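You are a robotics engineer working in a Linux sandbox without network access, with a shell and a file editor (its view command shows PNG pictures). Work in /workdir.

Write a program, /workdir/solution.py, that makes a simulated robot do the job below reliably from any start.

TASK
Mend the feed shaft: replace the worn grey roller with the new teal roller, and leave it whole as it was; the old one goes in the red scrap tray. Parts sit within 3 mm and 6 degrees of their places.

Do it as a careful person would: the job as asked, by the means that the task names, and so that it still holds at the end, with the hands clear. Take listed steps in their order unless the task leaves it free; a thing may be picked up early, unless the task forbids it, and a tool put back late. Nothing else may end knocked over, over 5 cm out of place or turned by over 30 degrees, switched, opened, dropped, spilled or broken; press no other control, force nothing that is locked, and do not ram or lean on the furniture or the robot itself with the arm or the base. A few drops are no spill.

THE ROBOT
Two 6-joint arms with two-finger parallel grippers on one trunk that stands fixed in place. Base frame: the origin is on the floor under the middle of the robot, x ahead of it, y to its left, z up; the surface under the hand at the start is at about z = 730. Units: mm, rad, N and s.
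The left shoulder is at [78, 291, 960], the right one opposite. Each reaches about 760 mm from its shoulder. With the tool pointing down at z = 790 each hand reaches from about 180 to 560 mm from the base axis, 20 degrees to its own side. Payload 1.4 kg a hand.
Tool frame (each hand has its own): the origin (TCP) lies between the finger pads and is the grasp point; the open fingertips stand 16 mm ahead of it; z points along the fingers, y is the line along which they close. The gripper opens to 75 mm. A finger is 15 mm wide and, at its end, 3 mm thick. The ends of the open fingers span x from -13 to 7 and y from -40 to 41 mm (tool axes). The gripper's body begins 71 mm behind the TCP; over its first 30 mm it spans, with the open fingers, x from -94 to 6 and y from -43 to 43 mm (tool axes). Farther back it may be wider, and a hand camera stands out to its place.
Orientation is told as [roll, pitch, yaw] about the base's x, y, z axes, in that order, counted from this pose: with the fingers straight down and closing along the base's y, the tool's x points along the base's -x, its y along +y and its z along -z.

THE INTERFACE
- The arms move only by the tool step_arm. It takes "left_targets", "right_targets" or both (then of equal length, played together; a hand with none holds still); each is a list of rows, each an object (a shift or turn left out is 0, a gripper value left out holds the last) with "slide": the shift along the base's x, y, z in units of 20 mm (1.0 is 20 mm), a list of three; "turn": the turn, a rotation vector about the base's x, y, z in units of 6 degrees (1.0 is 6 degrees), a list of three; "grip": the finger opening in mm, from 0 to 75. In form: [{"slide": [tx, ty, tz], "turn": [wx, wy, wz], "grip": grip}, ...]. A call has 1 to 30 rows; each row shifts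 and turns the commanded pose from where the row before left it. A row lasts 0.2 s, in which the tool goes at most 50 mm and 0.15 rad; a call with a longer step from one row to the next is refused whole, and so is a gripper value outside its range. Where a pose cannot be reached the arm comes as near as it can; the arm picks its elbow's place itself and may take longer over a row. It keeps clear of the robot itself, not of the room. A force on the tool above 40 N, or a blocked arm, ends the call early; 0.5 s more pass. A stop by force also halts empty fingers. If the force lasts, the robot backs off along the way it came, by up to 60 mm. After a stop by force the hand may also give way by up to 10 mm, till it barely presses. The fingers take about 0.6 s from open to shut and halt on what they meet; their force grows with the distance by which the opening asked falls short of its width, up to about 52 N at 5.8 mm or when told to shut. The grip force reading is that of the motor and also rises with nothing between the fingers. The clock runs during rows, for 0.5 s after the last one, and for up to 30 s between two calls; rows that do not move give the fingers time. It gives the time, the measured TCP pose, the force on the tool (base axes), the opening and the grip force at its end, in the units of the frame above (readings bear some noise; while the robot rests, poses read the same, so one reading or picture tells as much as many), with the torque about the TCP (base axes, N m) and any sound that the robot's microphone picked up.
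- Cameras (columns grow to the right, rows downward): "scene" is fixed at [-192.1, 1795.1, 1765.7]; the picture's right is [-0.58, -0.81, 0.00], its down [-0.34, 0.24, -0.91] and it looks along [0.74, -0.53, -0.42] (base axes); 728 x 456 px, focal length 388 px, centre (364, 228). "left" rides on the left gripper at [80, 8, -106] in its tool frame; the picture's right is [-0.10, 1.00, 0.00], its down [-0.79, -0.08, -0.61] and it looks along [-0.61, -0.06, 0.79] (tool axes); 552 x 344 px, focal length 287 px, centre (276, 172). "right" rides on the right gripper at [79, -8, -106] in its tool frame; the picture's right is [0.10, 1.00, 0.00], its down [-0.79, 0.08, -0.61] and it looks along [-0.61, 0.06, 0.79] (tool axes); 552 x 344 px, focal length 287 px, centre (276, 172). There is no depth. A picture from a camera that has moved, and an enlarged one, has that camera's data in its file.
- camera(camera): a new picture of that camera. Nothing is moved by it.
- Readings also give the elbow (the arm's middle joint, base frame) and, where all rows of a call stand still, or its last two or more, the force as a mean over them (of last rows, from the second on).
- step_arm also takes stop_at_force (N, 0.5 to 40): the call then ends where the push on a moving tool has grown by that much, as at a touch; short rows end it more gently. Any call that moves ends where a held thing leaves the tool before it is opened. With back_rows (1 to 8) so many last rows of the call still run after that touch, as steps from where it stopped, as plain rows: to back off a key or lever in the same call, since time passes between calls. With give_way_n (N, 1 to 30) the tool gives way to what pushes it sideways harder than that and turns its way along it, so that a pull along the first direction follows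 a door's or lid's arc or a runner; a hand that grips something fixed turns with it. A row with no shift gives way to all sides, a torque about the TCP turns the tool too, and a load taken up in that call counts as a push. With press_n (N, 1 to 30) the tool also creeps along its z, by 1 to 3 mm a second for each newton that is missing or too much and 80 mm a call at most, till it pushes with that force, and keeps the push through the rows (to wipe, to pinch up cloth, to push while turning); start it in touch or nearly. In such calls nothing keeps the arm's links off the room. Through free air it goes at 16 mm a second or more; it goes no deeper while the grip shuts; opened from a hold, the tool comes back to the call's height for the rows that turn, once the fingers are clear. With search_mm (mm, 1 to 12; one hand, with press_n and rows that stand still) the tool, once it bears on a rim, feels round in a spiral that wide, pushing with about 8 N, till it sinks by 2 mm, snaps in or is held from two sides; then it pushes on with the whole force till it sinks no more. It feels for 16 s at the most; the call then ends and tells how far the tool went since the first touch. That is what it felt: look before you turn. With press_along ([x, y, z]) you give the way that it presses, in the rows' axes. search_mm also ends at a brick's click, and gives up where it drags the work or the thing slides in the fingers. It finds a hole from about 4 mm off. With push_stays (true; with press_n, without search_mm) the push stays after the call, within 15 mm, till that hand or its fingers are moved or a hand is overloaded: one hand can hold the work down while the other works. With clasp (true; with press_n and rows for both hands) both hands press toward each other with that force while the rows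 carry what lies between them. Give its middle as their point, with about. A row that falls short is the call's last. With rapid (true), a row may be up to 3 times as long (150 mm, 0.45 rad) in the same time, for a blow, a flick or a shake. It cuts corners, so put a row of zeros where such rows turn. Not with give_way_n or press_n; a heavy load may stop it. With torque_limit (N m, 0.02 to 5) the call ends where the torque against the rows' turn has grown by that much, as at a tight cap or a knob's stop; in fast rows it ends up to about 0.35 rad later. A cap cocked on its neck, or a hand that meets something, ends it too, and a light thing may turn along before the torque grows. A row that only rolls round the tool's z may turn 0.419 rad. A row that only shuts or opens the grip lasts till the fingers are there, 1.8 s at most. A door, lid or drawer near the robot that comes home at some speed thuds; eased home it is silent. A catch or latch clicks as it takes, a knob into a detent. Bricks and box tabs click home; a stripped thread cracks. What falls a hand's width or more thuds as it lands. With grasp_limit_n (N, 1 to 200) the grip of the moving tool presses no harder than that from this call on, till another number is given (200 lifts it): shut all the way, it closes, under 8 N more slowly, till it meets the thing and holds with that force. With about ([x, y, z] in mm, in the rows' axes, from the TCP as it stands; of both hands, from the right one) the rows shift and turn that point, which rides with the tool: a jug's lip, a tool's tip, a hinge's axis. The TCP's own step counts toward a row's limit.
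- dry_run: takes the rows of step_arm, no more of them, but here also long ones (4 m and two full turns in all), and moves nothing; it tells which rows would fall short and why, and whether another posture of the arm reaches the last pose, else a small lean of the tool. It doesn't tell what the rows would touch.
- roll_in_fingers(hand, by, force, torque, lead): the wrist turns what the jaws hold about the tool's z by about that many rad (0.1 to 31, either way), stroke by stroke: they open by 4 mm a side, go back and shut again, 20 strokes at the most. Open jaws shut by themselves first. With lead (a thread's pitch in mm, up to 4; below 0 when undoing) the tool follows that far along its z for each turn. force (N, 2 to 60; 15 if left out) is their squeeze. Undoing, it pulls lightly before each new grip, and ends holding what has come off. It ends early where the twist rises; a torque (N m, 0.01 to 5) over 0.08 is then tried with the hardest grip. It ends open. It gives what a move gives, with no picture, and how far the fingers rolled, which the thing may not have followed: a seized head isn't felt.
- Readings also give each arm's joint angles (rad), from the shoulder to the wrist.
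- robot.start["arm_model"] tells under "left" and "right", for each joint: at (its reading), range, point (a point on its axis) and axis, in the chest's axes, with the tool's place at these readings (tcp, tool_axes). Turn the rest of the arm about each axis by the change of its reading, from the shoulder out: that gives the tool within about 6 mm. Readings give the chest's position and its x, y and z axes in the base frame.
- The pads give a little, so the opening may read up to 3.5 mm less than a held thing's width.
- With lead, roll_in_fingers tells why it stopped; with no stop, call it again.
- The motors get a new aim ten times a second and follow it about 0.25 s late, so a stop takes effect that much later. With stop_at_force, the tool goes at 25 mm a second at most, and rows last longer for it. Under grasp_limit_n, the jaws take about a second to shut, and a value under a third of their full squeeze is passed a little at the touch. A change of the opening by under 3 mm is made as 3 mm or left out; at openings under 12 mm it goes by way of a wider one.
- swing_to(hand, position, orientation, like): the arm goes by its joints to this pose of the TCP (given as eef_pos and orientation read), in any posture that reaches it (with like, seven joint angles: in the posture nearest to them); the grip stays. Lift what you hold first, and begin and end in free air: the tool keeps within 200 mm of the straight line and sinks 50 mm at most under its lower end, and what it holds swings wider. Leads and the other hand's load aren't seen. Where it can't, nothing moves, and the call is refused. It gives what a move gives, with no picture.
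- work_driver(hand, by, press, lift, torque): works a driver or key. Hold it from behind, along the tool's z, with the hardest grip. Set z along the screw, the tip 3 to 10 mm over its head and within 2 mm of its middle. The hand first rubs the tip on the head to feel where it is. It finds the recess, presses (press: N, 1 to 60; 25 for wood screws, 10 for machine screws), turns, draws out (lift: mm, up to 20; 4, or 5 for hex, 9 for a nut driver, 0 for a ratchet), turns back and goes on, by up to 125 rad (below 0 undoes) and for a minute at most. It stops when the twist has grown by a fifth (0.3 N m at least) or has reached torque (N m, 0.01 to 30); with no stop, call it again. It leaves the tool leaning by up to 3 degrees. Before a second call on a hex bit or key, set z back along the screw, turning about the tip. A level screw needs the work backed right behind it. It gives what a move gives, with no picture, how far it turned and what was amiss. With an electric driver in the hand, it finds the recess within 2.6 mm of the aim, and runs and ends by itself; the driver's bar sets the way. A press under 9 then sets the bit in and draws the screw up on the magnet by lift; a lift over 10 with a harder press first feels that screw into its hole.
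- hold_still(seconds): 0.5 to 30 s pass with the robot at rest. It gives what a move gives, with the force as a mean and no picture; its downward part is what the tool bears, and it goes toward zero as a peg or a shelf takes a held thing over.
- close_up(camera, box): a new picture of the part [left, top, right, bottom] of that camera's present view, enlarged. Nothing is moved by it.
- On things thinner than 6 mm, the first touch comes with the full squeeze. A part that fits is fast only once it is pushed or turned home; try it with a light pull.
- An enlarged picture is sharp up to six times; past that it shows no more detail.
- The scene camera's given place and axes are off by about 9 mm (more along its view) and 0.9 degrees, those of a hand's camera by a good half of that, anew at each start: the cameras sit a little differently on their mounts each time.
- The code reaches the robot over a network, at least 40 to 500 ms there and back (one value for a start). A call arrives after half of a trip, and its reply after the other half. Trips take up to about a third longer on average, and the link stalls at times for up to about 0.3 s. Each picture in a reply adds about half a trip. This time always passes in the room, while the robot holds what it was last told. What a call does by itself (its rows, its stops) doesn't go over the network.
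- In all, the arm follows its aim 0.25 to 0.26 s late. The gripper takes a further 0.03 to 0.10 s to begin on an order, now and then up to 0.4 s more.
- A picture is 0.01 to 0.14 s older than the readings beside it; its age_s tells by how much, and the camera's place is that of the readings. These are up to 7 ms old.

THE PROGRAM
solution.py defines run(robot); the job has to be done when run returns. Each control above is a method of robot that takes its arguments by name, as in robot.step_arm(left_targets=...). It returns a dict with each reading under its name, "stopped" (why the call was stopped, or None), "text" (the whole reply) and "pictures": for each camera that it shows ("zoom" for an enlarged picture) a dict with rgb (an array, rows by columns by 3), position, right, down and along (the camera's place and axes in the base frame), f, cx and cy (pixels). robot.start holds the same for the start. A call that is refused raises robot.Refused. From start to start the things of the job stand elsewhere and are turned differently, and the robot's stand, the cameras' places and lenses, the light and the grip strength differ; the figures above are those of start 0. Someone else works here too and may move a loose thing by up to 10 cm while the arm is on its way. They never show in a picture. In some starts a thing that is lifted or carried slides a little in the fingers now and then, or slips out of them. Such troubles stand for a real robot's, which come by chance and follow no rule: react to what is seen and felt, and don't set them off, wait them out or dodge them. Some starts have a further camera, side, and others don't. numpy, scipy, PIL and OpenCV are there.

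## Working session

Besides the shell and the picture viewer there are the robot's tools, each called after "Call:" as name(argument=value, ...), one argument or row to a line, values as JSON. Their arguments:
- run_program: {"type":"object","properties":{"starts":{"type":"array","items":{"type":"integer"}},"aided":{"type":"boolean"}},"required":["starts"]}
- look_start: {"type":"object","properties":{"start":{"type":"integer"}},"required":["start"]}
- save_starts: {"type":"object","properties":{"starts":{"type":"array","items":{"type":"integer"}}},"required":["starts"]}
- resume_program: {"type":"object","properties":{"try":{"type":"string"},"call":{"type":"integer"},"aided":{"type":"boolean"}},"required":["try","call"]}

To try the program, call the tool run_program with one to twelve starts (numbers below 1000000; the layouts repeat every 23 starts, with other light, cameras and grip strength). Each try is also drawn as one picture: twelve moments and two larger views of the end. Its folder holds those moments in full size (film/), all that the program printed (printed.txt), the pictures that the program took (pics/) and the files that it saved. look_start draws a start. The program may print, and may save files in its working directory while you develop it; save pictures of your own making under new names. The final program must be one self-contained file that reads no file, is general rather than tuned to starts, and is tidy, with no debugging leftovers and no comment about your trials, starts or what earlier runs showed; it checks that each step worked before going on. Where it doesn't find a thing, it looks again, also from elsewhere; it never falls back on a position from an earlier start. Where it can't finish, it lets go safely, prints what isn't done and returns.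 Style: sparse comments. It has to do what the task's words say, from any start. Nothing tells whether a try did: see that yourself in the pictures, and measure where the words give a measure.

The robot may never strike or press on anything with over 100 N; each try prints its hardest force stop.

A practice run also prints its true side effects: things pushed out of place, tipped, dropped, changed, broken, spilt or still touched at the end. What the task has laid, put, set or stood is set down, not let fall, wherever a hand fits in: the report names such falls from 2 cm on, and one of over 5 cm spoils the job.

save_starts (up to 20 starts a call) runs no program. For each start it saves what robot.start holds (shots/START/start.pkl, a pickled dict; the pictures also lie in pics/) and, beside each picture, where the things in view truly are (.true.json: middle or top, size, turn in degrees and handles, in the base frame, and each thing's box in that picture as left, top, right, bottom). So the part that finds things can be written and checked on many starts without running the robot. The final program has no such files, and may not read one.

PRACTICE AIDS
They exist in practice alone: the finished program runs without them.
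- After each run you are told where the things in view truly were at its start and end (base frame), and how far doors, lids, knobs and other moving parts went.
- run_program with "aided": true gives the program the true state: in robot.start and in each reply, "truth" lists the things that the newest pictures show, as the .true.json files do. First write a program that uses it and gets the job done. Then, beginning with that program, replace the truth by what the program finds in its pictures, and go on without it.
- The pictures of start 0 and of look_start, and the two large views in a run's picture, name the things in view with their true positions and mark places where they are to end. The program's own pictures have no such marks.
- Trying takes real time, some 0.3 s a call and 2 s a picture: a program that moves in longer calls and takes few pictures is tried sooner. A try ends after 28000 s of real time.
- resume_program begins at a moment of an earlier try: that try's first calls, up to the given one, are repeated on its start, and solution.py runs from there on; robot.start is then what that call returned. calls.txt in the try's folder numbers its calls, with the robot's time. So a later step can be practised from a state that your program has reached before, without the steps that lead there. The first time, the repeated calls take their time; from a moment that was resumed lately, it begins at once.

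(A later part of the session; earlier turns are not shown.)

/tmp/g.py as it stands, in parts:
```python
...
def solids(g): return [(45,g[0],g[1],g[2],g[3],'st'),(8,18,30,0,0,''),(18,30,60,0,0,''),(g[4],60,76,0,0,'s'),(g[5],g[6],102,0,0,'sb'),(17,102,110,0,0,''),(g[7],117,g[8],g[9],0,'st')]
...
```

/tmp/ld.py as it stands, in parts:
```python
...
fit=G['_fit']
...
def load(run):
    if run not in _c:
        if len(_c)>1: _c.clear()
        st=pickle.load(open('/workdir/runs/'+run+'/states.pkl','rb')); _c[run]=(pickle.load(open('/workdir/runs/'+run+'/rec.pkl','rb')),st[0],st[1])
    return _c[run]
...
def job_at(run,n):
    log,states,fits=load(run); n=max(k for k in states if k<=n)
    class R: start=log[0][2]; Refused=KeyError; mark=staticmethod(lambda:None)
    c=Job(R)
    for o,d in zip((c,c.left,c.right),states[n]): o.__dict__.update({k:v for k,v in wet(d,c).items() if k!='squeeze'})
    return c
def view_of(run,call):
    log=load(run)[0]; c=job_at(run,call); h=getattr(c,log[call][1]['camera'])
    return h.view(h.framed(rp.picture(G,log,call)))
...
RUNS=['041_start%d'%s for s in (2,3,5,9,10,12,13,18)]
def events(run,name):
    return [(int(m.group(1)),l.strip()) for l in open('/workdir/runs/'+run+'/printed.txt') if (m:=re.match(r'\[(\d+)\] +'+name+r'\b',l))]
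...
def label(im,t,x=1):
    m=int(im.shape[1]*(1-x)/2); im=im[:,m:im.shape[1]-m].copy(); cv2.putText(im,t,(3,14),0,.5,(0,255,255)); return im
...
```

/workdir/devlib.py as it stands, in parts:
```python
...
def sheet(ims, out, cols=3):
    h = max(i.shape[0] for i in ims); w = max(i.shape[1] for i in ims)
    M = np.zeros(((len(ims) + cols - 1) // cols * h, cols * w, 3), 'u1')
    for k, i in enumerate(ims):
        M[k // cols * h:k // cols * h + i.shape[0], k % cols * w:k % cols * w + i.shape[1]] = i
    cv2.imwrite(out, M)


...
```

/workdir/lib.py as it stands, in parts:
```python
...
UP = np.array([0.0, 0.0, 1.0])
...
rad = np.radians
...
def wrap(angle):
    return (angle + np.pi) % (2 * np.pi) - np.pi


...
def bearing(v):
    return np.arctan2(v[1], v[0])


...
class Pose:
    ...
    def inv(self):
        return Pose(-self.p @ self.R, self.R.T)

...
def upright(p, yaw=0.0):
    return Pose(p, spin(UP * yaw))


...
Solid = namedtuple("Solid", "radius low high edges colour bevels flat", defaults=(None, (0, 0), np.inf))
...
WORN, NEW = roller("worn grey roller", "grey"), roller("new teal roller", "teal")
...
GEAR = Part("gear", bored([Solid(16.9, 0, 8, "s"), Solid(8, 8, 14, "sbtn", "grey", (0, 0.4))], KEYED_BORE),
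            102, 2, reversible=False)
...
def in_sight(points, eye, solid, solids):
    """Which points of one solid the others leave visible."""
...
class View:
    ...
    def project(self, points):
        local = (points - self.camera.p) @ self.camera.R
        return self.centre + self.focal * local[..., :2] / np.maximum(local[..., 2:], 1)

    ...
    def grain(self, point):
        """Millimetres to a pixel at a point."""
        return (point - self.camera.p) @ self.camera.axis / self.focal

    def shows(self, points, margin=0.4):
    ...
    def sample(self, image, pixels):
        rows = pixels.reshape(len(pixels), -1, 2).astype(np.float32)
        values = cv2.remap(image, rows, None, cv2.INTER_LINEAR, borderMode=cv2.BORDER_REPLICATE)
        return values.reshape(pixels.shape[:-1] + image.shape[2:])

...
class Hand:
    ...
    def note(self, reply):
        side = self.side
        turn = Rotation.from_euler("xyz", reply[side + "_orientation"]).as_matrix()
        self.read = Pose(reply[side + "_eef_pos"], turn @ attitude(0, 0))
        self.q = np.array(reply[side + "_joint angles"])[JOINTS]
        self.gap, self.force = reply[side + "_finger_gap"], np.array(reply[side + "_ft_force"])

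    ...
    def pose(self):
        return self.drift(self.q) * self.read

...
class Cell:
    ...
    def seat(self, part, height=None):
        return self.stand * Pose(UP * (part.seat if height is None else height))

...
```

View /workdir/runs/042_start7/film.png

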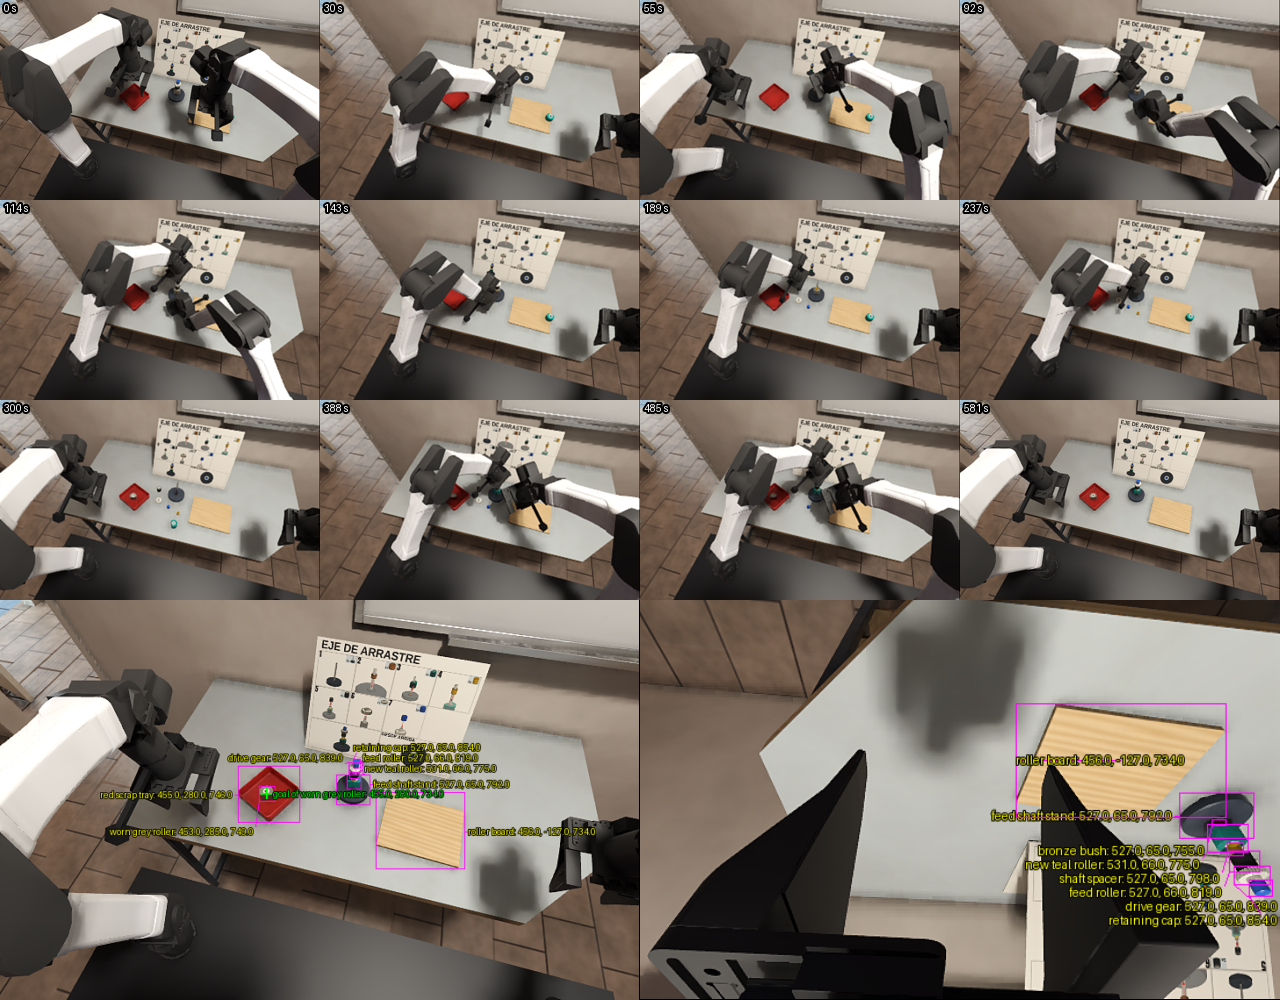

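```bash
cd /workdir
cat /tmp/pl.sh; for s in 11 17; do echo == $s; grep -n "teal\|grey\|survey" runs/042_start$s/printed.txt | cut -c1-150; done; /tmp/pl.sh 042_start11 100 225
```

```text
#!/bin/bash
# pl.sh RUN from to
grep -vE '^  ! [0-9]+ stops so far[^|]*$' /workdir/runs/$1/printed.txt | sed -E 's/ *\| stops so far: [0-9]+, the hardest at [0-9]+ N//; s/stops so far: [0-9]+, the hardest at [0-9]+ N \| //; s/  +/ /g' | awk -v a=${2:-0} -v b=${3:-9999} '{ if (match($0,/[0-9]+/) && ($0 ~ /^\[/ || $0 ~ /^ !/)) n=substr($0,RSTART,RLENGTH)+0; if (n>=a && n<=b) print }' | cut -c1-170
== 11
1:[36]    survey  <[458.4  -6.  730. ] tilt [0. 0.] yaw 171> [391.78 152.98 734.  ] 5 q [0.81 0.87 0.84]
2:[36] find teal
40:[128] take_off grey
50:[152] pick R teal G(yaw -200 pitch 25)
60:[174] pick R teal G(yaw -158 pitch 36)
== 17
1:[36]    survey  <[480.7  80.5 730. ] tilt [0. 0.] yaw 164> [474.25 280.21 734.  ] 5 q [0.84 0.87 0.88]
2:[36] find teal
40:[125] take_off grey
50:[145] pick R teal G(yaw -180 pitch 36)
52:Setback: the new teal roller isn't where it was
56:[159] find teal
58:[168] pick R teal G(yaw -180 pitch 36)
67:[184] pick L teal G(yaw -202 pitch 36)
[101] set_down L <[318.8 -7.4 730. ] tilt [-0. -0.] yaw 170>
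[103] see_load <[ 4.4 -3.9 24.5] tilt [-22.2 18.7] z-0.86 yaw 140> q [0.82 0.82] F [ 0. -0. 1.] gap 22.8
 ! 105 stopped in row 9 ( []
[105] touch_down 0.7 q [] F [-1. 1. 2.] gap 22.8
[108] sight True <[317.7 -9.3 731.6] tilt [0. 0.] yaw 170> q [0.88] F [ 1. -0. -2.] gap 42.9
[108] take_off spacer
[111] sight_stand q [0.79] F [-0. -0. 3.] gap 34.8
[118] close_on q [] F [ 2. -1. 1.] gap 13.8
[121] set_down L <[303.6 -78.2 730. ] tilt [-0. 0.] yaw 163>
[123] see_load <[ 5.6 -4.9 17.3] tilt [-22.2 18.5] z-0.86 yaw 140> q [0.76 0.76] F [0. 0. 2.] gap 13.8
 ! 125 stopped in row 9 ( []
[125] touch_down 2.3 q [] F [ 0. -1. -1.] gap 13.8
[128] sight True <[304.4 -78.9 732.8] tilt [-0. 0.] yaw 163> q [0.91] F [-1. 2. -2.] gap 33.9
[128] take_off grey
[131] sight_stand q [0.87] F [0. 1. 2.] gap 55.8
[138] close_on q [] F [-2. 3. 1.] gap 34.8
[141] scrap L
[143] find_tray [392.19 148.89 734. ] q [] F [ 2. -1. 1.] gap 34.8
[144] see_load <[ 7.6 -3.7 27.3] tilt [-31.1 12.9] z-0.81 yaw 158> q [0.65 0.66] F [ 2. -1. 1.] gap 34.8
[146] see_load <[ 7.3 -3.4 26.9] tilt [-31. 13.2] z-0.81 yaw 157> q [0.67 0.68] F [ 0. -2. 2.] gap 34.8
 ! 148 stopped in row 22 []
[148] touch_down -2.5 q [] F [ 1. 0. -2.] gap 34.8
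[152] find_tray [394.84 147.72 734. ] q [] F [ 2. 1. -1.] gap 54.9
[152] pick R teal G(yaw -200 pitch 25)
[156] sight True <[ 387.9 -263.1 736.7] tilt [0.1 0.2] yaw -99> q [0.72] F [-0. 0. 1.] gap 55.8
[164] close_on q [] F [ 2. -0. 0.] gap 34.8
[166] see_load <[ 4.3 -1.9 21.3] tilt [-25. 9.5] z-0.88 yaw 160> q [0.25 0.22 0.21] F [ 0. -1. -2.] gap 34.8
[166] set_down R <[ 473.8 -120.7 730. ] tilt [-0. 0.] yaw -157>
[168] see_load <[ 4.1 -1.8 21.5] tilt [-25. 9.5] z-0.88 yaw 160> q [0.61 0.62] F [-1. 1. 1.] gap 34.8
 ! 170 stopped in row 5 ( []
 ! 171 stopped in row 7 ( []
[171] touch_down -1.0 q [] F [-3. -2. 1.] gap 34.8
[174] sight True <[ 476.2 -118.8 728.7] tilt [-0.1 0. ] yaw -156> q [0.64] F [-0. -0. -2.] gap 54.9
[174] pick R teal G(yaw -158 pitch 36)
[177] sight True <[ 475.6 -119.3 728.1] tilt [-0.1 -0. ] yaw -157> q [0.56] F [0. 0. 2.] gap 54.9
[181] close_on q [] F [0. 0. 2.] gap 34.8
[183] see_load <[10.5 4. 27.6] tilt [-31.5 -12.4] z-0.81 yaw -158> q [0.64 0.64] F [-0. -1. -2.] gap 34.8
[183] put_on R
[187] sight_stand q [0.96] F [-0. 0. 1.] gap 74.7
[187] watch True q [0.96] F [-0. 0. 1.] gap 74.7
[189] see_load <[10.2 4.4 27.6] tilt [-31.3 -12.7] z-0.81 yaw -158> q [0.3 0.21 0.29] F [-1. -0. 1.] gap 34.8
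[192] gauge <[ 5.1 3.4 133.7] tilt [ 0.4 -0.4] yaw -0> q [0.9 0.95 0.75] F [-2. 0. 1.] gap 34.8
[196] gauge <[ 0.3 0.8 129.1] tilt [ 0.2 -0.2] yaw -1> q [0.98 0.96 0.9 ] F [-2. -1. 2.] gap 34.8
[197] feel_down <[ 0.6 0.1 48.9] tilt [0.1 0. ] yaw -0> q [] F [-0. -0. 2.] gap 34.8
[197] threaded True q [] F [-0. -0. 2.] gap 34.8
[198] feel_down <[ 0.3 -0.2 29. ] tilt [0.1 0.2] yaw -0> q [] F [-6. -3. 6.] gap 34.8
[201] sight_stand q [0.61] F [ 2. 3. -1.] gap 54.9
[201] seated True q [0.8]
[201] pick L spacer G(yaw -220 pitch 30)
[205] sight True <[304.3 -78.6 731.9] tilt [-0. 0.] yaw 163> q [0.84] F [-1. 0. 1.] gap 34.8
[209] close_on q [] F [-2. 2. 2.] gap 13.8
[211] see_load <[ 5.6 -5. 18.8] tilt [-21.8 18.2] z-0.87 yaw 140> q [0.79 0.79] F [ 0. 0. -2.] gap 13.8
[211] put_on L
[215] sight_stand q [0.92] F [-0. 1. 2.] gap 74.7
[215] watch True q [0.92] F [-0. 1. 2.] gap 74.7
[217] see_load <[ 5.8 -4.6 19.1] tilt [-21.8 18.1] z-0.87 yaw 140> q [0.85 0.85] F [ 1. -1. 1.] gap 13.8
[220] gauge <[ -0.4 -1.4 132.8] tilt [-0.2 -0.1] yaw -0> q [0.93 0.89 0.68] F [-2. 2. 0.] gap 13.8
[224] gauge <[ -0.2 0.1 128.4] tilt [-0.3 -0. ] yaw 0> q [0.96 0.89 0.88] F [0. 1. 1.] gap 13.8
 ! 225 the left tool went since the first touch: [-0.1, 0.0, 0.0] 
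[225] feel_down <[ 0.1 0.1 59.9] tilt [ 0.5 -0.1] yaw 0> q [] F [0. 0. 7.] gap 13.8
[225] threaded True q [] F [0. 0. 7.] gap 13.8
```

```bash
cd /workdir; sed -i "s/^RUNS=.*/RUNS=['042_start%d'%s for s in (4,6,7,8,11,14,15,16,17,19,32,41)]/" /tmp/ld.py; cat > /tmp/ty.py <<'E'
exec(open('/tmp/ld.py').read())
import re
def true_yaws(run):
    return None
for run in (sys.argv[1:] or RUNS):
    log,states,fits=load(run); out=[]
    for n,l in sorted(events(run,'sight_stand')+events(run,'find_stand')):
        c=job_at(run,n); part=WORN if WORN in c.stack else NEW if (NEW in c.stack or 'seated' in ''.join(x for m,x in events(run,'seated') if m==n)) else None
        if not part: continue
        v=view_of(run,n); sol=[part.body]
        best=max((fit([v],sol,c.seat(part)*upright(0*UP,rad(t)),(.7,1,.001,.2)) for t in (-8,0,8)),key=lambda f:f.evidence)
        flat=np.degrees(wrap(bearing(v.camera.p-c.stand.p)-c.stand.yaw))
        out.append('%d%s%s %.0f(%.2f,%.0f)'%(n,log[n][1]['camera'][0],part.name[0],np.degrees(wrap(best.pose.yaw-c.stand.yaw)),best.quality,flat))
    print(run[4:],'yaw %.1f'%np.degrees(c.stand.yaw),' '.join(out))
E
time python3 /tmp/ty.py
```

```text
start4 yaw 171.2 40lw 2(0.80,-13) 47lw 2(0.77,-13) 75lw -1(0.67,-13) 93lw -0(0.64,-12) 113lw 2(0.59,-12) 131lw 4(0.73,-14) 199ln 11(0.63,-9) 213rn 1(0.83,68) 226ln 6(0.52,-14) 244rn -1(0.79,67) 261ln 6(0.60,-12) 275rn -1(0.79,67) 288ln 4(0.59,-11) 302rn -1(0.76,67) 325ln -1(0.63,-11) 335ln -0(0.78,-23) 340ln -0(0.85,-22)
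start6 yaw -131.4 44lw -1(0.74,-83) 55lw -1(0.66,-83) 84lw 1(0.79,-84) 100lw 1(0.65,-83) 120lw 0(0.74,-83) 140lw 5(0.85,-95) 189rn 2(0.62,1) 207rn 2(0.76,-3) 220ln 1(0.62,-83) 236rn 1(0.70,-3) 249ln 1(0.62,-82) 263rn 2(0.71,-3) 276ln 1(0.67,-83) 290rn 2(0.75,-2) 317ln 1(0.72,-81) 323ln -0(0.78,-102)
start7 yaw -175.6 44lw 0(0.79,-42) 51lw 0(0.81,-42) 82lw 2(0.79,-42) 98lw 2(0.72,-43) 114lw 2(0.79,-42) 136lw 1(0.85,-25) 203ln 21(0.59,-1) 217rn 2(0.79,36) 230ln -1(0.71,-43) 244rn 3(0.73,37) 261ln 0(0.61,-43) 275rn 3(0.73,36) 292ln -1(0.76,-41) 308rn 3(0.76,37) 331ln 0(0.83,-43) 337ln -0(0.81,-59)
start8 yaw 130.9 44lw -0(0.76,6) 53lw -0(0.70,6) 79lw -0(0.76,6) 95lw 1(0.75,6) 111lw 0(0.69,6) 131lw 2(0.73,-4) 194ln -1(0.62,2) 208rn 1(0.77,86) 221ln -0(0.60,7) 235rn 1(0.75,86) 252ln 0(0.60,7) 266rn 1(0.69,86) 279ln 1(0.64,8) 293rn 3(0.70,86) 313ln 1(0.61,8) 319ln 1(0.76,-12)
start11 yaw 170.6 44lw 2(0.78,-42) 51lw 2(0.76,-42) 79lw 2(0.84,-43) 95lw 2(0.78,-42) 111lw 2(0.71,-43) 131lw 1(0.86,-24) 201rn 1(0.81,26) 215rn 0(0.87,36) 228ln 7(0.81,-41) 244rn 8(0.74,37) 265ln 8(0.73,-41) 279rn 8(0.77,37) 292ln 8(0.84,-41) 308rn 8(0.74,37) 328ln 9(0.82,-41) 334ln 8(0.73,-55)
start14 yaw 178.2 42lw 1(0.83,-33) 49lw 1(0.81,-33) 73lw 1(0.76,-32) 91lw 1(0.74,-33) 107lw -5(0.66,-32) 127lw 0(0.68,-25) 177ln -14(0.64,10) 191rn 0(0.74,46) 204ln -2(0.62,-32) 218rn 1(0.73,46) 235ln -1(0.54,-33) 251rn 1(0.70,46) 264ln -2(0.68,-31) 278rn 2(0.73,46) 298ln -1(0.82,-33) 304ln -1(0.81,-47)
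start15 yaw -144.1 42lw -1(0.79,-62) 51lw -1(0.79,-62) 78lw -0(0.72,-62) 98lw -0(0.74,-62) 116lw -0(0.69,-63) 133lw -1(0.79,-92) 201ln -1(0.74,-95) 215rn 1(0.80,17) 228ln -1(0.73,-63) 242rn -0(0.62,17) 255ln -2(0.72,-62) 269rn -2(0.69,17) 282ln -3(0.76,-62) 298rn -1(0.66,16) 318ln -3(0.78,-62) 324ln -3(0.76,-80)
start16 yaw -172.9 44lw 0(0.78,-63) 51lw -0(0.81,-63) 78lw 3(0.81,-61) 96lw 3(0.80,-52) 116lw 2(0.81,-61) 134lw 2(0.78,-93) 197rn 1(0.74,25) 211rn 0(0.81,26) 224ln 1(0.74,-51) 238rn 1(0.72,27) 251ln 1(0.80,-53) 267rn 1(0.72,26) 280ln 1(0.79,-50) 294rn 2(0.70,26) 315ln 0(0.82,-51) 321ln 0(0.78,-72)
start17 yaw 163.7 44lw 1(0.83,-21) 51lw 1(0.85,-21) 78lw -0(0.80,-20) 96lw 2(0.81,-21) 112lw -0(0.73,-21) 128lw 1(0.81,-22) 159ln 7(0.19,-28) 219ln 1(0.66,-21) 233rn 1(0.93,45) 246ln 6(0.81,-30) 262rn 8(0.74,45) 275ln 6(0.65,-29) 291rn 8(0.76,45) 304ln 7(0.71,-29) 322rn 8(0.78,46) 344ln 7(0.80,-29) 350ln 7(0.82,-28)
start19 yaw 114.4 44lw -0(0.82,27) 53lw -0(0.80,27) 79lw 0(0.84,27) 95lw 1(0.80,28) 111lw 1(0.77,27) 129lw 1(0.84,19) 182ln 3(0.72,20) 196rn 2(0.74,107) 209ln 2(0.75,25) 223rn -5(0.67,107) 236ln 3(0.74,26) 250rn -3(0.66,107) 263ln 3(0.75,27) 279rn -2(0.68,106) 299ln 3(0.76,26) 305ln -4(0.81,12)
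start32 yaw -163.6 44lw -1(0.74,-63) 53lw -0(0.71,-63) 77lw -1(0.79,-63) 96lw -2(0.77,-62) 117lw -1(0.81,-64) 135lw -3(0.75,-95) 168ln 9(0.22,-67) 248rn 1(0.78,94) 264rn 1(0.79,4) 277ln 7(0.76,-73) 291rn 6(0.68,6) 304ln 8(0.62,-73) 318rn 8(0.62,5) 331ln 8(0.62,-73) 347rn 7(0.64,5) 370ln 8(0.63,-71) 376ln 8(0.71,-66)
start41 yaw -176.4 42lw 1(0.76,-52) 51lw 0(0.78,-52) 77lw 1(0.79,-52) 95lw 1(0.67,-52) 113lw 1(0.71,-52) 135lw 2(0.84,-24) 192rn -1(0.71,92) 206rn 1(0.89,24) 219ln -2(0.62,-51) 235rn 1(0.75,25) 248ln -0(0.61,-53) 266rn 3(0.79,25) 279ln -1(0.68,-52) 293rn 2(0.81,25) 313ln -1(0.71,-51) 319ln -1(0.75,-66)
real	0m8.326s
user	0m8.144s
sys	0m0.236s
```

```bash
cd /workdir; for s in 4 6 7 8 11 14 15 16 17 19 32 41; do echo "$s: $(grep -h 'since the first touch' runs/042_start$s/printed.txt | sed -E 's/.*! ([0-9]+) the (.).*touch: (\[[^]]*\]).*/\1\2\3/' | tr '\n' ' ')"; done; /tmp/pl.sh 042_start7 76 100;  /tmp/pl.sh 042_start7 261 280; cat /tmp/pics.py
```

```text
4: 223l[0.2, 0.3, -0.2] 258l[0.3, 0.4, -45.8] 285l[-0.8, 0.3, -20.8] 316l[-0.1, 0.2, -4.0] 
6: 185r[-0.2, 0.4, -73.1] 217l[0.0, 0.8, -62.3] 246l[0.2, 0.4, -46.6] 273l[0.1, 0.0, -0.1] 304l[0.0, 0.0, -3.7] 
7: 227l[-0.1, 0.3, -61.9] 254l[-0.6, 0.0, -18.5] 289l[0.0, 0.9, -20.8] 318l[0.3, 0.0, -3.6] 
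8: 190l[-0.7, 0.0, -72.1] 218l[0.1, 0.2, 0.0] 245l[-0.1, 0.3, -22.6] 276l[-0.9, 0.1, -20.3] 303l[0.0, 0.5, -4.4] 
11: 225l[-0.1, 0.0, 0.0] 258l[0.9, 1.0, -20.8] 289l[-0.5, -0.3, -20.1] 318l[0.1, -0.1, 0.2] 
14: 201l[-0.1, 0.0, -0.1] 228l[0.0, 0.3, -19.9] 261l[0.0, -0.1, -0.1] 288l[-0.3, 0.3, -4.4] 
15: 197l[-0.8, -1.2, -74.8] 225l[0.2, 0.0, 0.0] 252l[-1.1, -0.8, -46.4] 279l[-0.6, -0.2, -20.4] 308l[0.3, -0.2, -2.3] 
16: 221l[-0.1, 0.0, -61.9] 248l[0.2, -0.2, 0.1] 277l[-0.3, 0.2, -20.3] 304l[0.1, -0.2, -3.8] 
17: 212l[-0.1, 0.2, -52.8] 243l[-0.1, 0.1, -0.1] 272l[0.4, 1.0, -46.6] 301l[0.2, -0.1, -0.2] 332l[-0.4, 0.3, -4.6] 
19: 172l[0.2, -0.4, -14.0] 206l[0.2, -0.1, -0.1] 233l[0.2, -0.2, -0.1] 260l[-0.2, 0.5, -20.1] 289l[0.5, 0.6, -4.5] 
32: 274l[-0.2, 0.0, 0.0] 301l[-0.2, 0.1, 0.0] 328l[-0.2, 0.5, -20.5] 361l[-0.1, 0.1, 0.0] 
41: 188r[0.0, -0.4, -72.8] 216l[0.0, -0.1, 0.0] 245l[0.2, 0.6, 0.1] 276l[0.2, 0.1, -0.1] 303l[0.0, -0.1, 0.1] 
 ! 76 stopped in row 3 ( []
[76] touch_down 3.5 q [] F [ 2. -2. -1.] gap 16.0
[79] sight True <[433.7 84.3 733.1] tilt [-0. 0.] yaw -170> q [0.85] F [ 0. -0. -2.] gap 35.8
[79] take_off gear
[82] sight_stand q [0.82] F [-1. -0. 1.] gap 54.0
[85] close_on q [] F [-4. 2. 0.] gap 31.8
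[88] set_down L <[462.4 141.2 730. ] tilt [ 0. -0.] yaw -171>
[90] see_load <[ 5.9 -5.5 18.4] tilt [-21.9 18.6] z-0.86 yaw 140> q [0.82 0.81] F [-0. -0. 2.] gap 31.8
 ! 92 stopped in row 10 []
[92] touch_down 0.8 q [] F [ 2. -1. 2.] gap 31.8
[95] sight True <[463.1 141.9 730.7] tilt [-0. -0.] yaw -171> q [0.87] F [ 0. -1. -2.] gap 52.0
[95] take_off feed
[98] sight_stand q [0.77] F [-1. 1. 1.] gap 43.8
[261] sight_stand q [0.66] F [-3. 0. -1.] gap 43.2
[261] seated True q [0.88]
[261] pick L gear G(yaw -220 pitch 30)
[265] sight True <[461.6 140.3 730.6] tilt [-0. -0.] yaw -171> q [0.84] F [-0. 0. 1.] gap 54.2
[269] close_on q [] F [-3. 0. 1.] gap 31.8
[271] see_load <[ 6.3 -5.4 18.1] tilt [-22. 18.4] z-0.87 yaw 140> q [0.81 0.81] F [ 0. 0. -3.] gap 31.8
[271] put_on L
[275] sight_stand q [0.74] F [0. 0. 2.] gap 74.8
[275] watch True q [0.74] F [0. 0. 2.] gap 74.8
[277] see_load <[ 6.3 -5.5 17.7] tilt [-22. 18.4] z-0.87 yaw 140> q [0.81 0.81] F [-1. 1. 1.] gap 31.8
[280] gauge <[ 8.8 -5.6 133.5] tilt [0.1 0. ] yaw 0> q [0.92 0.75 0.21] F [-0. -0. 2.] gap 31.8
import pickle,sys,numpy as np,cv2
log=pickle.load(open(sys.argv[1]+'/rec.pkl','rb'))
cols=int(sys.argv[2]); crop=float(sys.argv[3]); ims=[]
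for c in sys.argv[4:]:
    p=list(log[int(c)][2]['pictures'].values())[0]
    im=cv2.imdecode(np.frombuffer(p['rgb'],'u1'),1)[...,::-1]
    h,w=im.shape[:2]; m=int(w*(1-crop)/2); im=(255*(im[:,m:w-m]/255.)**.75).astype('u1').copy()
    cv2.putText(im,c,(3,14),0,.5,(0,255,255)); ims.append(im)
h=max(i.shape[0] for i in ims); w=max(i.shape[1] for i in ims)
M=np.zeros(((len(ims)+cols-1)//cols*h,cols*w,3),'u1')
for k,i in enumerate(ims): M[k//cols*h:k//cols*h+i.shape[0],k%cols*w:k%cols*w+i.shape[1]]=i
cv2.imwrite('/workdir/v/a.png',M)
```

```bash
cd /workdir; cat > /tmp/gp.py <<'E'
exec(open('/tmp/ld.py').read())
# gp.py run calls: crop round the gear, enlarged, with predicted key direction
ims=[]
for a in sys.argv[1:]:
    s,calls=a.split(':'); run='042_start'+s
    for n in map(int,calls.split(',')):
        c=job_at(run,n); v=view_of(run,n)
        P=c.left.pose*c.left.held if c.left.load is GEAR else c.places.get(GEAR) or c.seat(GEAR)
        if c.left.load is GEAR:
            h=c.left; h.note([r for nm,k,r in load(run)[0][:n+1] if nm=='step_arm'][-1]); P=h.pose*h.held
        m=v.project(P(8*UP)); r=22/v.grain(P.p); S=300/(2*r)
        M=np.float32([[S,0,150-S*m[0]],[0,S,150-S*m[1]]])
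        im=cv2.warpAffine(v.rgb[...,::-1],M,(300,300),flags=cv2.INTER_CUBIC).copy()
        ims.append(label(im,'%s:%d'%(s,n)))
sheet(ims,'/workdir/v/a.png',5)
E
python3 /tmp/gp.py 7:44,82,90,95,265,271,277,292,308,337
```

```text
(no output)
```

View /workdir/v/a.png

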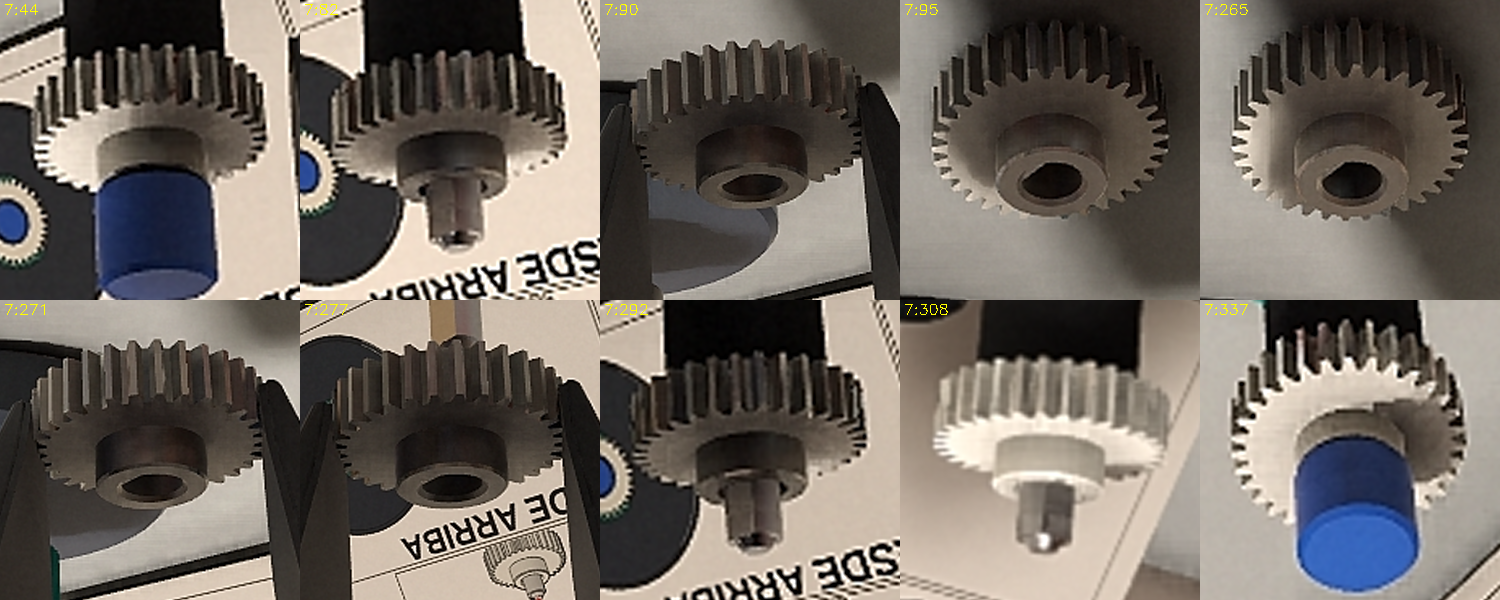

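```bash
cd /workdir; cat > /tmp/tk.py <<'E'
exec(open('/tmp/ld.py').read())
TRUE={4:(0,1),6:(2,-1),7:(1,14),8:(1,-4),11:(0,6),14:(0,0),15:(1,0),16:(3,3),17:(0,1),19:(1,1),32:(3,1),41:(2,-1)}
def phase(v,P,N=32):
    a=np.linspace(0,2*np.pi,720,endpoint=False); out=0
    for r in (15.7,16.2):
        pts=P(np.c_[r*np.cos(a),r*np.sin(a),8+0*a]); ok=v.shows(pts)&in_sight(P.inv(pts),P.inv(v.camera.p),GEAR.solids[0],GEAR.solids+[Solid(8.5,15,29,'')])
        g=np.log(v.sample(v.smooth,v.project(pts)).mean(-1)+10); g=g-cv2.blur(np.r_[g,g,g][:,None],(1,45))[720:1440,0]
        out=out+(g*ok*np.exp(1j*N*a)).mean()
    return np.degrees(np.angle(out))/N,abs(out)
for run in RUNS:
    log,states,fits=load(run); out=[]
    for n,l in sorted(events(run,'see_load')+events(run,'sight ?(?:True)')+events(run,'sight_stand')):
        c=job_at(run,n); h=getattr(c,log[n][1]['camera']); h.note([r for nm,k,r in log[:n+1] if nm=='step_arm'][-1])
        if 'see_load' in l and h.load is GEAR: P=h.pose*h.held; tag='H'
        elif 'sight True' in l and GEAR in c.places and len([f for f in fits if f[0]==n and len(f[2])==4 and f[2][0][1][0]==16.9]): P=c.places[GEAR]; tag='T'
        elif 'sight_stand' in l and GEAR in c.stack: P=c.seat(GEAR); tag='S'+h.side[0]
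        else: continue
        v=view_of(run,n)
        if tag[0]=='S': P=fit([v],GEAR.solids[:2],P,(.5,1,.001,.001)).pose
        ph,m=phase(v,P); s='%d%s %.1f'%(n,tag,ph)
        if tag[0]!='S':
            k=max((fit([v],GEAR.solids[1:],P*upright(0*UP,rad(t)),(.3,.3,.001,.3),(3,2.5,2)) for t in (-15,0,15)),key=lambda f:f.evidence)
            s+='/k%.0f'%np.degrees(wrap(k.pose.yaw-P.yaw))
        out.append(s+('?' if m<.03 else ''))
    print(run[9:],TRUE[int(run[9:])],' | '.join(out))
E
time python3 /tmp/tk.py
```

```text
4 (0, 1) 40Sl 4.4 | 47Sl 4.1 | 75Sl 4.6 | 85H 4.7/k6 | 90T 4.7/k-4 | 265T 5.1/k-3 | 271H 5.3/k-4 | 277H 5.0/k-7 | 288Sl -5.4 | 302Sr -4.9 | 325Sl -5.6
6 (2, -1) 44Sl 2.2 | 55Sl 2.2 | 84Sl 4.4 | 92H 4.7/k-2 | 97T 4.4/k1 | 253T 4.4/k-5 | 259H 5.3/k4 | 265H 3.7/k-8 | 276Sl 2.4 | 290Sr 4.1? | 317Sl 1.4
7 (1, 14) 44Sl 2.6 | 51Sl 2.3 | 82Sl 4.0 | 90H -3.7/k3 | 95T -4.0/k4 | 265T -4.3/k-6 | 271H -5.2/k1 | 277H -4.7/k0 | 292Sl -3.9 | 308Sr -2.5 | 331Sl 5.2
8 (1, -4) 44Sl 5.3 | 53Sl 5.3 | 79Sl 5.5 | 87H 0.5/k3? | 92T 1.8/k-2 | 256T 2.1/k3 | 262H 1.3/k4 | 268H 1.4/k-3 | 279Sl 0.8 | 293Sr 1.6 | 313Sl 0.7
11 (0, 6) 44Sl 5.0 | 51Sl 4.8 | 79Sl 5.1 | 87H 3.4/k-6 | 92T 5.4/k2 | 269T 5.6/k1 | 275H -1.7/k3 | 281H -0.7/k4 | 292Sl -0.7 | 308Sr -0.7 | 328Sl 0.0
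14 (0, 0) 42Sl 3.6 | 49Sl 3.6 | 73Sl 3.8 | 83H 4.0/k5 | 88T 4.4/k-0 | 239T 4.6/k-3 | 247H 4.7/k3 | 253H 4.6/k6 | 264Sl 3.9 | 278Sr -5.6 | 298Sl 4.2
15 (1, 0) 42Sl 1.8 | 51Sl 2.0 | 78Sl 2.4 | 90H 2.8/k-5 | 95T 2.5/k1 | 259T 2.3/k0 | 265H 3.1/k-4 | 271H 2.1/k-3 | 282Sl 2.1 | 298Sr 3.3 | 318Sl 1.7
16 (3, 3) 44Sl 3.2 | 51Sl 3.3 | 78Sl -5.1 | 88H -4.2/k-7 | 93T -5.0/k2 | 255T -4.7/k-3 | 263H -5.0/k0 | 269H -5.3/k3 | 280Sl -5.3 | 294Sr -4.8 | 315Sl -5.6
17 (0, 1) 44Sl 4.0 | 51Sl 3.9 | 78Sl 3.8 | 88H 5.1/k-8 | 93T 4.7/k-1 | 279T 4.8/k1 | 287H 5.5/k8 | 293H 4.0/k-6 | 304Sl -5.4 | 322Sr -4.8 | 344Sl 5.5
19 (1, 1) 44Sl 5.4 | 53Sl 5.5 | 79Sl -5.5 | 87H -5.3/k0 | 92T -5.4/k-2 | 240T -5.3/k3 | 246H -5.4/k-5 | 252H -5.6/k18 | 263Sl -4.9 | 279Sr -5.0 | 299Sl -5.2
32 (3, 1) 44Sl 2.7 | 53Sl 2.8 | 77Sl 3.1 | 87H 3.0/k-9 | 93T 3.4/k5 | 308T 3.2/k-0 | 314H 3.4/k-3? | 320H -3.0/k3? | 331Sl 3.9 | 347Sr 3.4 | 370Sl 3.7
41 (2, -1) 42Sl 2.9 | 51Sl 3.1 | 77Sl 3.6 | 87H 2.6/k3 | 92T 3.2/k1 | 252T 3.3/k-0 | 262H 2.6/k-3 | 268H 3.0/k6 | 279Sl 0.4 | 293Sr 1.0 | 313Sl 1.5
real	0m4.621s
user	0m4.575s
sys	0m0.236s
```

```bash
cd /workdir; cat /tmp/cap.py; python3 /tmp/cap.py runs/042_start7 316 331; python3 /tmp/cap.py runs/042_start6 302 317;  python3 /tmp/gp.py 7:308,310,319,321,331 6:290,292,305,307,317
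```

```text
import pickle,sys,numpy as np
np.set_printoptions(precision=1,suppress=True,linewidth=200)
log=pickle.load(open(sys.argv[1]+'/rec.pkl','rb')); side='left'
a=int(sys.argv[2]); p0=None
for i in range(a,int(sys.argv[3])+1):
    n,kw,r=log[i]
    if n!='step_arm': continue
    p=np.array(r[side+'_eef_pos']); o=np.degrees(r[side+'_orientation'])
    if p0 is None: p0,o0=p,o; print(i,p,o)
    print(i,p-p0,o-o0,'F',np.array(r[side+'_ft_force']).round(0),r[side+'_wrist_torque'],'snap' in r['text'])
318 [520.2  68.1 864.5] [ -0.2 -29.  -32.9]
318 [0. 0. 0.] [0. 0. 0.] F [-5.  3.  6.] [-0.07, -0.07, 0.0] False
322 [-0.5  0.2 -1.1] [-0.5 -0.4 -0.7] F [-4.  3. 11.] [0.01, -0.06, 0.03] False
323 [-0.6  0.2 -2.1] [-0.9 -0.2 -0.6] F [-3.  3. 18.] [-0.03, -0.09, 0.02] False
324 [-1.1  0.5 -3.4] [-0.9 -0.3 -0.7] F [-3.  5. 22.] [-0.04, -0.09, 0.06] False
325 [-1.9  0.7 -5.2] [-0.7  0.  -0.8] F [-5.  3. 26.] [-0.02, -0.12, 0.03] False
326 [ -3.2   1.6 -10. ] [-0.7  0.6 -0.8] F [-6.  5. 26.] [-0.05, -0.24, 0.03] False
327 [ -5.    2.4 -13. ] [-0.8  0.8 -0.9] F [-6.  4. 28.] [-0.12, -0.24, 0.04] True
328 [-0.4  0.7 -2.8] [-0.5 -0.8 -1.8] F [-5.  3. 14.] [0.08, -0.03, 0.07] False
329 [ -3.7   1.5 -12.3] [-0.7  0.7 -1.6] F [-3.  2. -0.] [0.03, -0.01, 0.0] False
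330 [-44.5  29.  -13.1] [-1.   0.5 -2.2] F [ 5. -4. -0.] [0.05, 0.04, 0.06] False
304 [508.6  86.6 873. ] [ -0.4 -33.1 -32.4]
304 [0. 0. 0.] [0. 0. 0.] F [-6.  3.  4.] [-0.02, 0.01, 0.04] False
308 [-0.4  0.3 -1.2] [-0.7  0.   0.8] F [-2.  1. 13.] [0.09, 0.03, -0.01] False
309 [-1.   0.7 -2.2] [-0.7 -0.2  0.7] F [-5.  2. 14.] [0.03, 0.01, 0.02] False
310 [-1.1  0.9 -3.7] [-1.1  0.2  0.9] F [-6.  2. 20.] [0.06, -0.03, 0.05] False
311 [-2.2  0.9 -5.3] [-1.1  0.2  1. ] F [-4.  2. 24.] [0.06, 0.01, 0.02] False
312 [-4.7  1.1 -9.8] [-1.2  0.7  0.9] F [-3.  2. 26.] [0.01, -0.01, 0.03] False
313 [ -6.4   1.7 -13.2] [-1.3  1.4  1.1] F [-4.  2. 27.] [0.06, 0.03, -0.01] True
314 [-1.6 -1.3 -2.6] [-1.2 -0.6  0.9] F [-3.  2. 12.] [0.12, 0.14, -0.03] False
315 [-0.6 -0.7 -0.1] [-1.  -0.9  0.9] F [1. 1. 0.] [-0.02, 0.02, -0.02] False
316 [-45.7  23.4  -2.3] [-1.4 -0.2  1.5] F [ 3. -1.  0.] [0.03, 0.07, 0.0] False
```

View /workdir/v/a.png

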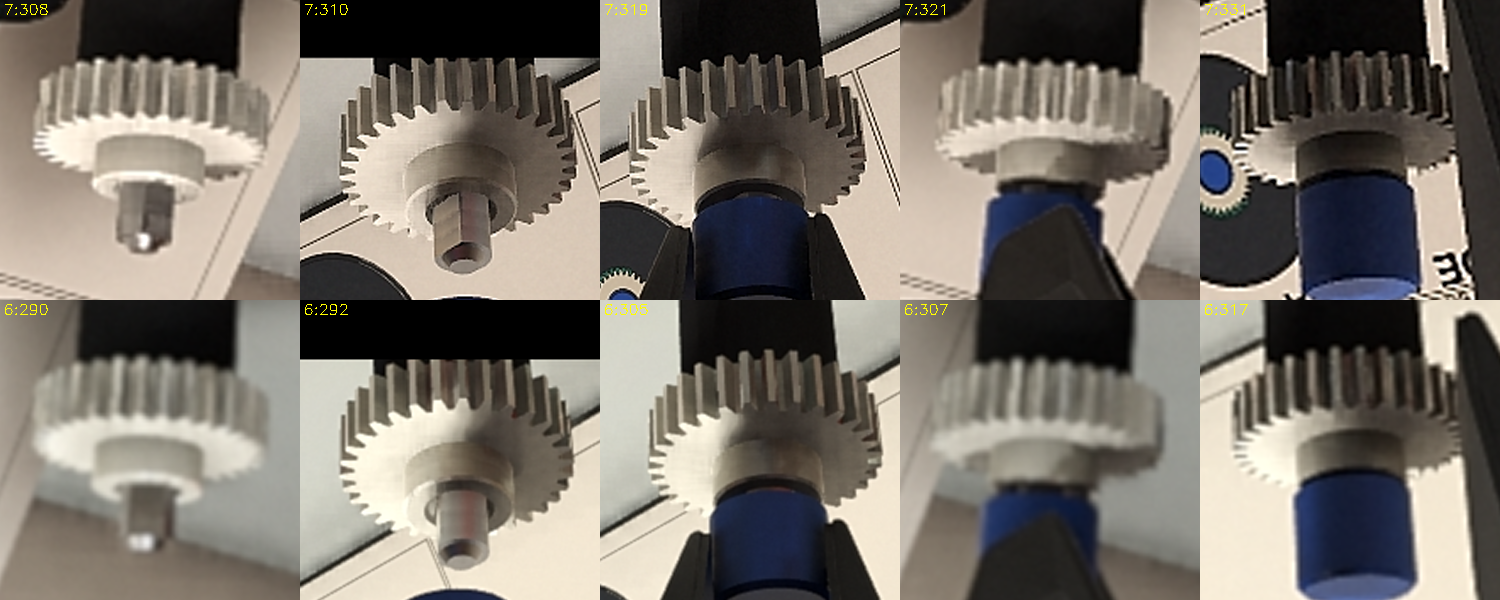

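```bash
cd /workdir; cat > /tmp/tp.py <<'E'
exec(open('/tmp/ld.py').read())
np.set_printoptions(precision=1)
for run in RUNS:
    log=load(run)[0]; n=events(run,'push_cap')[0][0]; z0=[r for nm,k,r in log[:n+1] if nm=='step_arm'][-1]['left_eef_pos'][2]; out=[]
    for i in range(n+1,n+12):
        nm,k,r=log[i]
        if nm!='step_arm': break
        dz=sum(20*row.get('slide',[0,0,0])[2] for row in k['left_targets'])
        out.append('[%s%+.0f] %.1f F%.0f g%.0f%s%s'%('G' if 'grip' in k['left_targets'][0] else '',dz,r['left_eef_pos'][2]-z0,r['left_ft_force'][2],r['left_finger_gap'],' SNAP' if 'snap' in r['text'] else '',' STOP' if r['stopped'] else ''))
    print(run[9:],' '.join(out))
log=load('042_start6')[0]; print(log[314][2]['text'][-700:]); print(log[314][1]); print(log[315][1])
E
python3 /tmp/tp.py
```

```text
4 [-6] -1.2 F12 g16 [-5] -2.9 F17 g16 SNAP [+11] -0.8 F4 g16 [G+0] -1.9 F2 g36 [+2] -2.3 F1 g36
6 [-7] -1.2 F13 g16 [-6] -2.2 F14 g16 [-6] -3.7 F20 g16 [-6] -5.3 F24 g16 [-6] -9.8 F26 g16 [-6] -13.2 F27 g16 SNAP [+26] -2.6 F12 g16 [G+0] -0.1 F0 g36 [+13] -2.3 F0 g36
7 [-7] -1.1 F11 g16 [-6] -2.1 F18 g16 [-6] -3.4 F22 g16 [-6] -5.2 F26 g16 [-6] -10.0 F26 g16 [-5] -13.0 F28 g16 SNAP [+25] -2.8 F14 g16 [G+0] -12.3 F-0 g36 [+2] -13.1 F-0 g36
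8 [-6] -0.9 F11 g16 [-6] -2.0 F13 g16 [-6] -3.4 F20 g16 SNAP [+17] -0.3 F2 g16 [G+0] -0.7 F1 g36 [+3] 0.4 F-1 g36
11 [-7] -1.6 F9 g16 [-6] -2.5 F14 g16 [-6] -4.1 F19 g16 SNAP [+17] -1.3 F3 g16 [G+0] -5.0 F1 g36 [-1] -6.7 F1 g36
14 [-5] -1.4 F11 g16 [-5] -2.0 F14 g16 [-5] -3.6 F19 g16 SNAP [+14] -1.5 F6 g16 [G+0] -1.5 F2 g36 [+2] -1.6 F-0 g36
15 [-5] -0.7 F10 g16 [-5] -2.1 F18 g16 [-5] -3.5 F22 g16 SNAP [+15] -1.1 F4 g16 [G+0] -0.3 F-0 g36 [+3] -1.1 F-0 g36
16 [-6] -0.9 F9 g16 [-6] -2.3 F18 g16 [-6] -3.4 F22 g16 [-6] -5.5 F26 g16 SNAP [+21] -1.2 F6 g16 [G+0] -3.5 F2 g36 [+3] -4.2 F0 g36
17 [-6] -1.1 F12 g16 [-6] -2.4 F16 g16 [-5] -3.6 F22 g16 [-5] -5.1 F25 g16 [-5] -8.1 F26 g16 SNAP [+23] -2.1 F8 g16 [G+0] -5.3 F3 g36 [+3] -6.5 F-0 g36
19 [-6] -1.0 F10 g16 [-6] -2.0 F16 g16 [-5] -4.0 F20 g16 SNAP [+16] -1.0 F5 g16 [G+0] -2.0 F1 g36 [+2] -3.5 F-0 g36
32 [-7] -1.7 F10 g16 [-6] -2.9 F15 g16 SNAP [+13] 0.0 F1 g16 [G+0] -1.7 F0 g36 [+1] -5.1 F-2 g36
41 [-6] -1.1 F10 g16 [-5] -2.4 F15 g16 [-5] -3.5 F17 g16 SNAP [+16] -0.8 F3 g16 [G+0] -1.6 F0 g36 [+2] -1.2 F-0 g36
.55]
left_ft_force: [-2.7, 2.2, 12.5]
left_wrist_torque: [0.12, 0.14, -0.03]
left_finger_gap: 15.7
left_finger_force: 57.1
left_joint angles: [0.424, 0.574, 0.0, 1.587, 0.398, 1.473, -0.105]
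left_elbow: [209.1, 233.0, 1182.1]
right_eef_pos: [396.1, -24.6, 860.1]
right_orientation: [0.026, -0.46, 0.763]
right_ft_force: [-0.4, -0.5, 0.1]
right_wrist_torque: [-0.02, 0.0, -0.01]
right_finger_gap: 74.8
right_finger_force: 0.1
right_joint angles: [0.668, 0.459, 0.0, 1.766, 0.459, 1.504, -0.084]
right_elbow: [167.0, -215.0, 1197.0]
left joints allow a turn about the tool's z of: [1.92, -2.094]
chest position: [-0.4, -0.0, 960.0]
chest axes: [[1.0, 0.0, 0.0003], [0.0, 1.0, 0.0], [-0.0003, 0.0, 1.0]]
{'left_targets': [{'slide': [0.09207780190936116, -0.05353786589395959, 0.09392320684607317], 'turn': [-0.04904589107895081, -0.08337312250412901, -0.0011971448300257602]}, {'slide': [0.09207780190936116, -0.05353786589395959, 0.09392320684607317], 'turn': [-0.04904589107895081, -0.08337312250412901, -0.0011971448300257602]}, {'slide': [0.09207780190936116, -0.05353786589395959, 0.09392320684607317], 'turn': [-0.04904589107895081, -0.08337312250412901, -0.0011971448300257602]}, {'slide': [0.09207780190936116, -0.05353786589395959, 0.09392320684607317], 'turn': [-0.04904589107895081, -0.08337312250412901, -0.0011971448300257602]}, {'slide': [0.09207780190936116, -0.05353786589395959, 0.09392320684607317], 'turn': [-0.04904589107895081, -0.08337312250412901, -0.0011971448300257602]}, {'slide': [0.09207780190936116, -0.05353786589395959, 0.09392320684607317], 'turn': [-0.04904589107895081, -0.08337312250412901, -0.0011971448300257602]}, {'slide': [0.09207780190936116, -0.05353786589395959, 0.09392320684607317], 'turn': [-0.04904589107895081, -0.08337312250412901, -0.0011971448300257602]}, {'slide': [0.09207780190936116, -0.05353786589395959, 0.09392320684607317], 'turn': [-0.04904589107895081, -0.08337312250412901, -0.0011971448300257602]}, {'slide': [0.09207780190936116, -0.05353786589395959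, 0.09392320684607317], 'turn': [-0.04904589107895081, -0.08337312250412901, -0.0011971448300257602]}, {'slide': [0.09207780190936116, -0.05353786589395959, 0.09392320684607317], 'turn': [-0.04904589107895081, -0.08337312250412901, -0.0011971448300257602]}, {'slide': [0.09207780190936116, -0.05353786589395959, 0.09392320684607317], 'turn': [-0.04904589107895081, -0.08337312250412901, -0.0011971448300257602]}, {'slide': [0.09207780190936116, -0.05353786589395959, 0.09392320684607317], 'turn': [-0.04904589107895081, -0.08337312250412901, -0.0011971448300257602]}, {'slide': [0.09207780190936116, -0.05353786589395959, 0.09392320684607317], 'turn': [-0.04904589107895081, -0.08337312250412901, -0.0011971448300257602]}, {'slide': [0.09207780190936116, -0.05353786589395959, 0.09392320684607317], 'turn': [-0.04904589107895081, -0.08337312250412901, -0.0011971448300257602]}, {}]}
{'left_targets': [{'grip': 35.7}, {}, {}], 'grasp_limit_n': 200}
```

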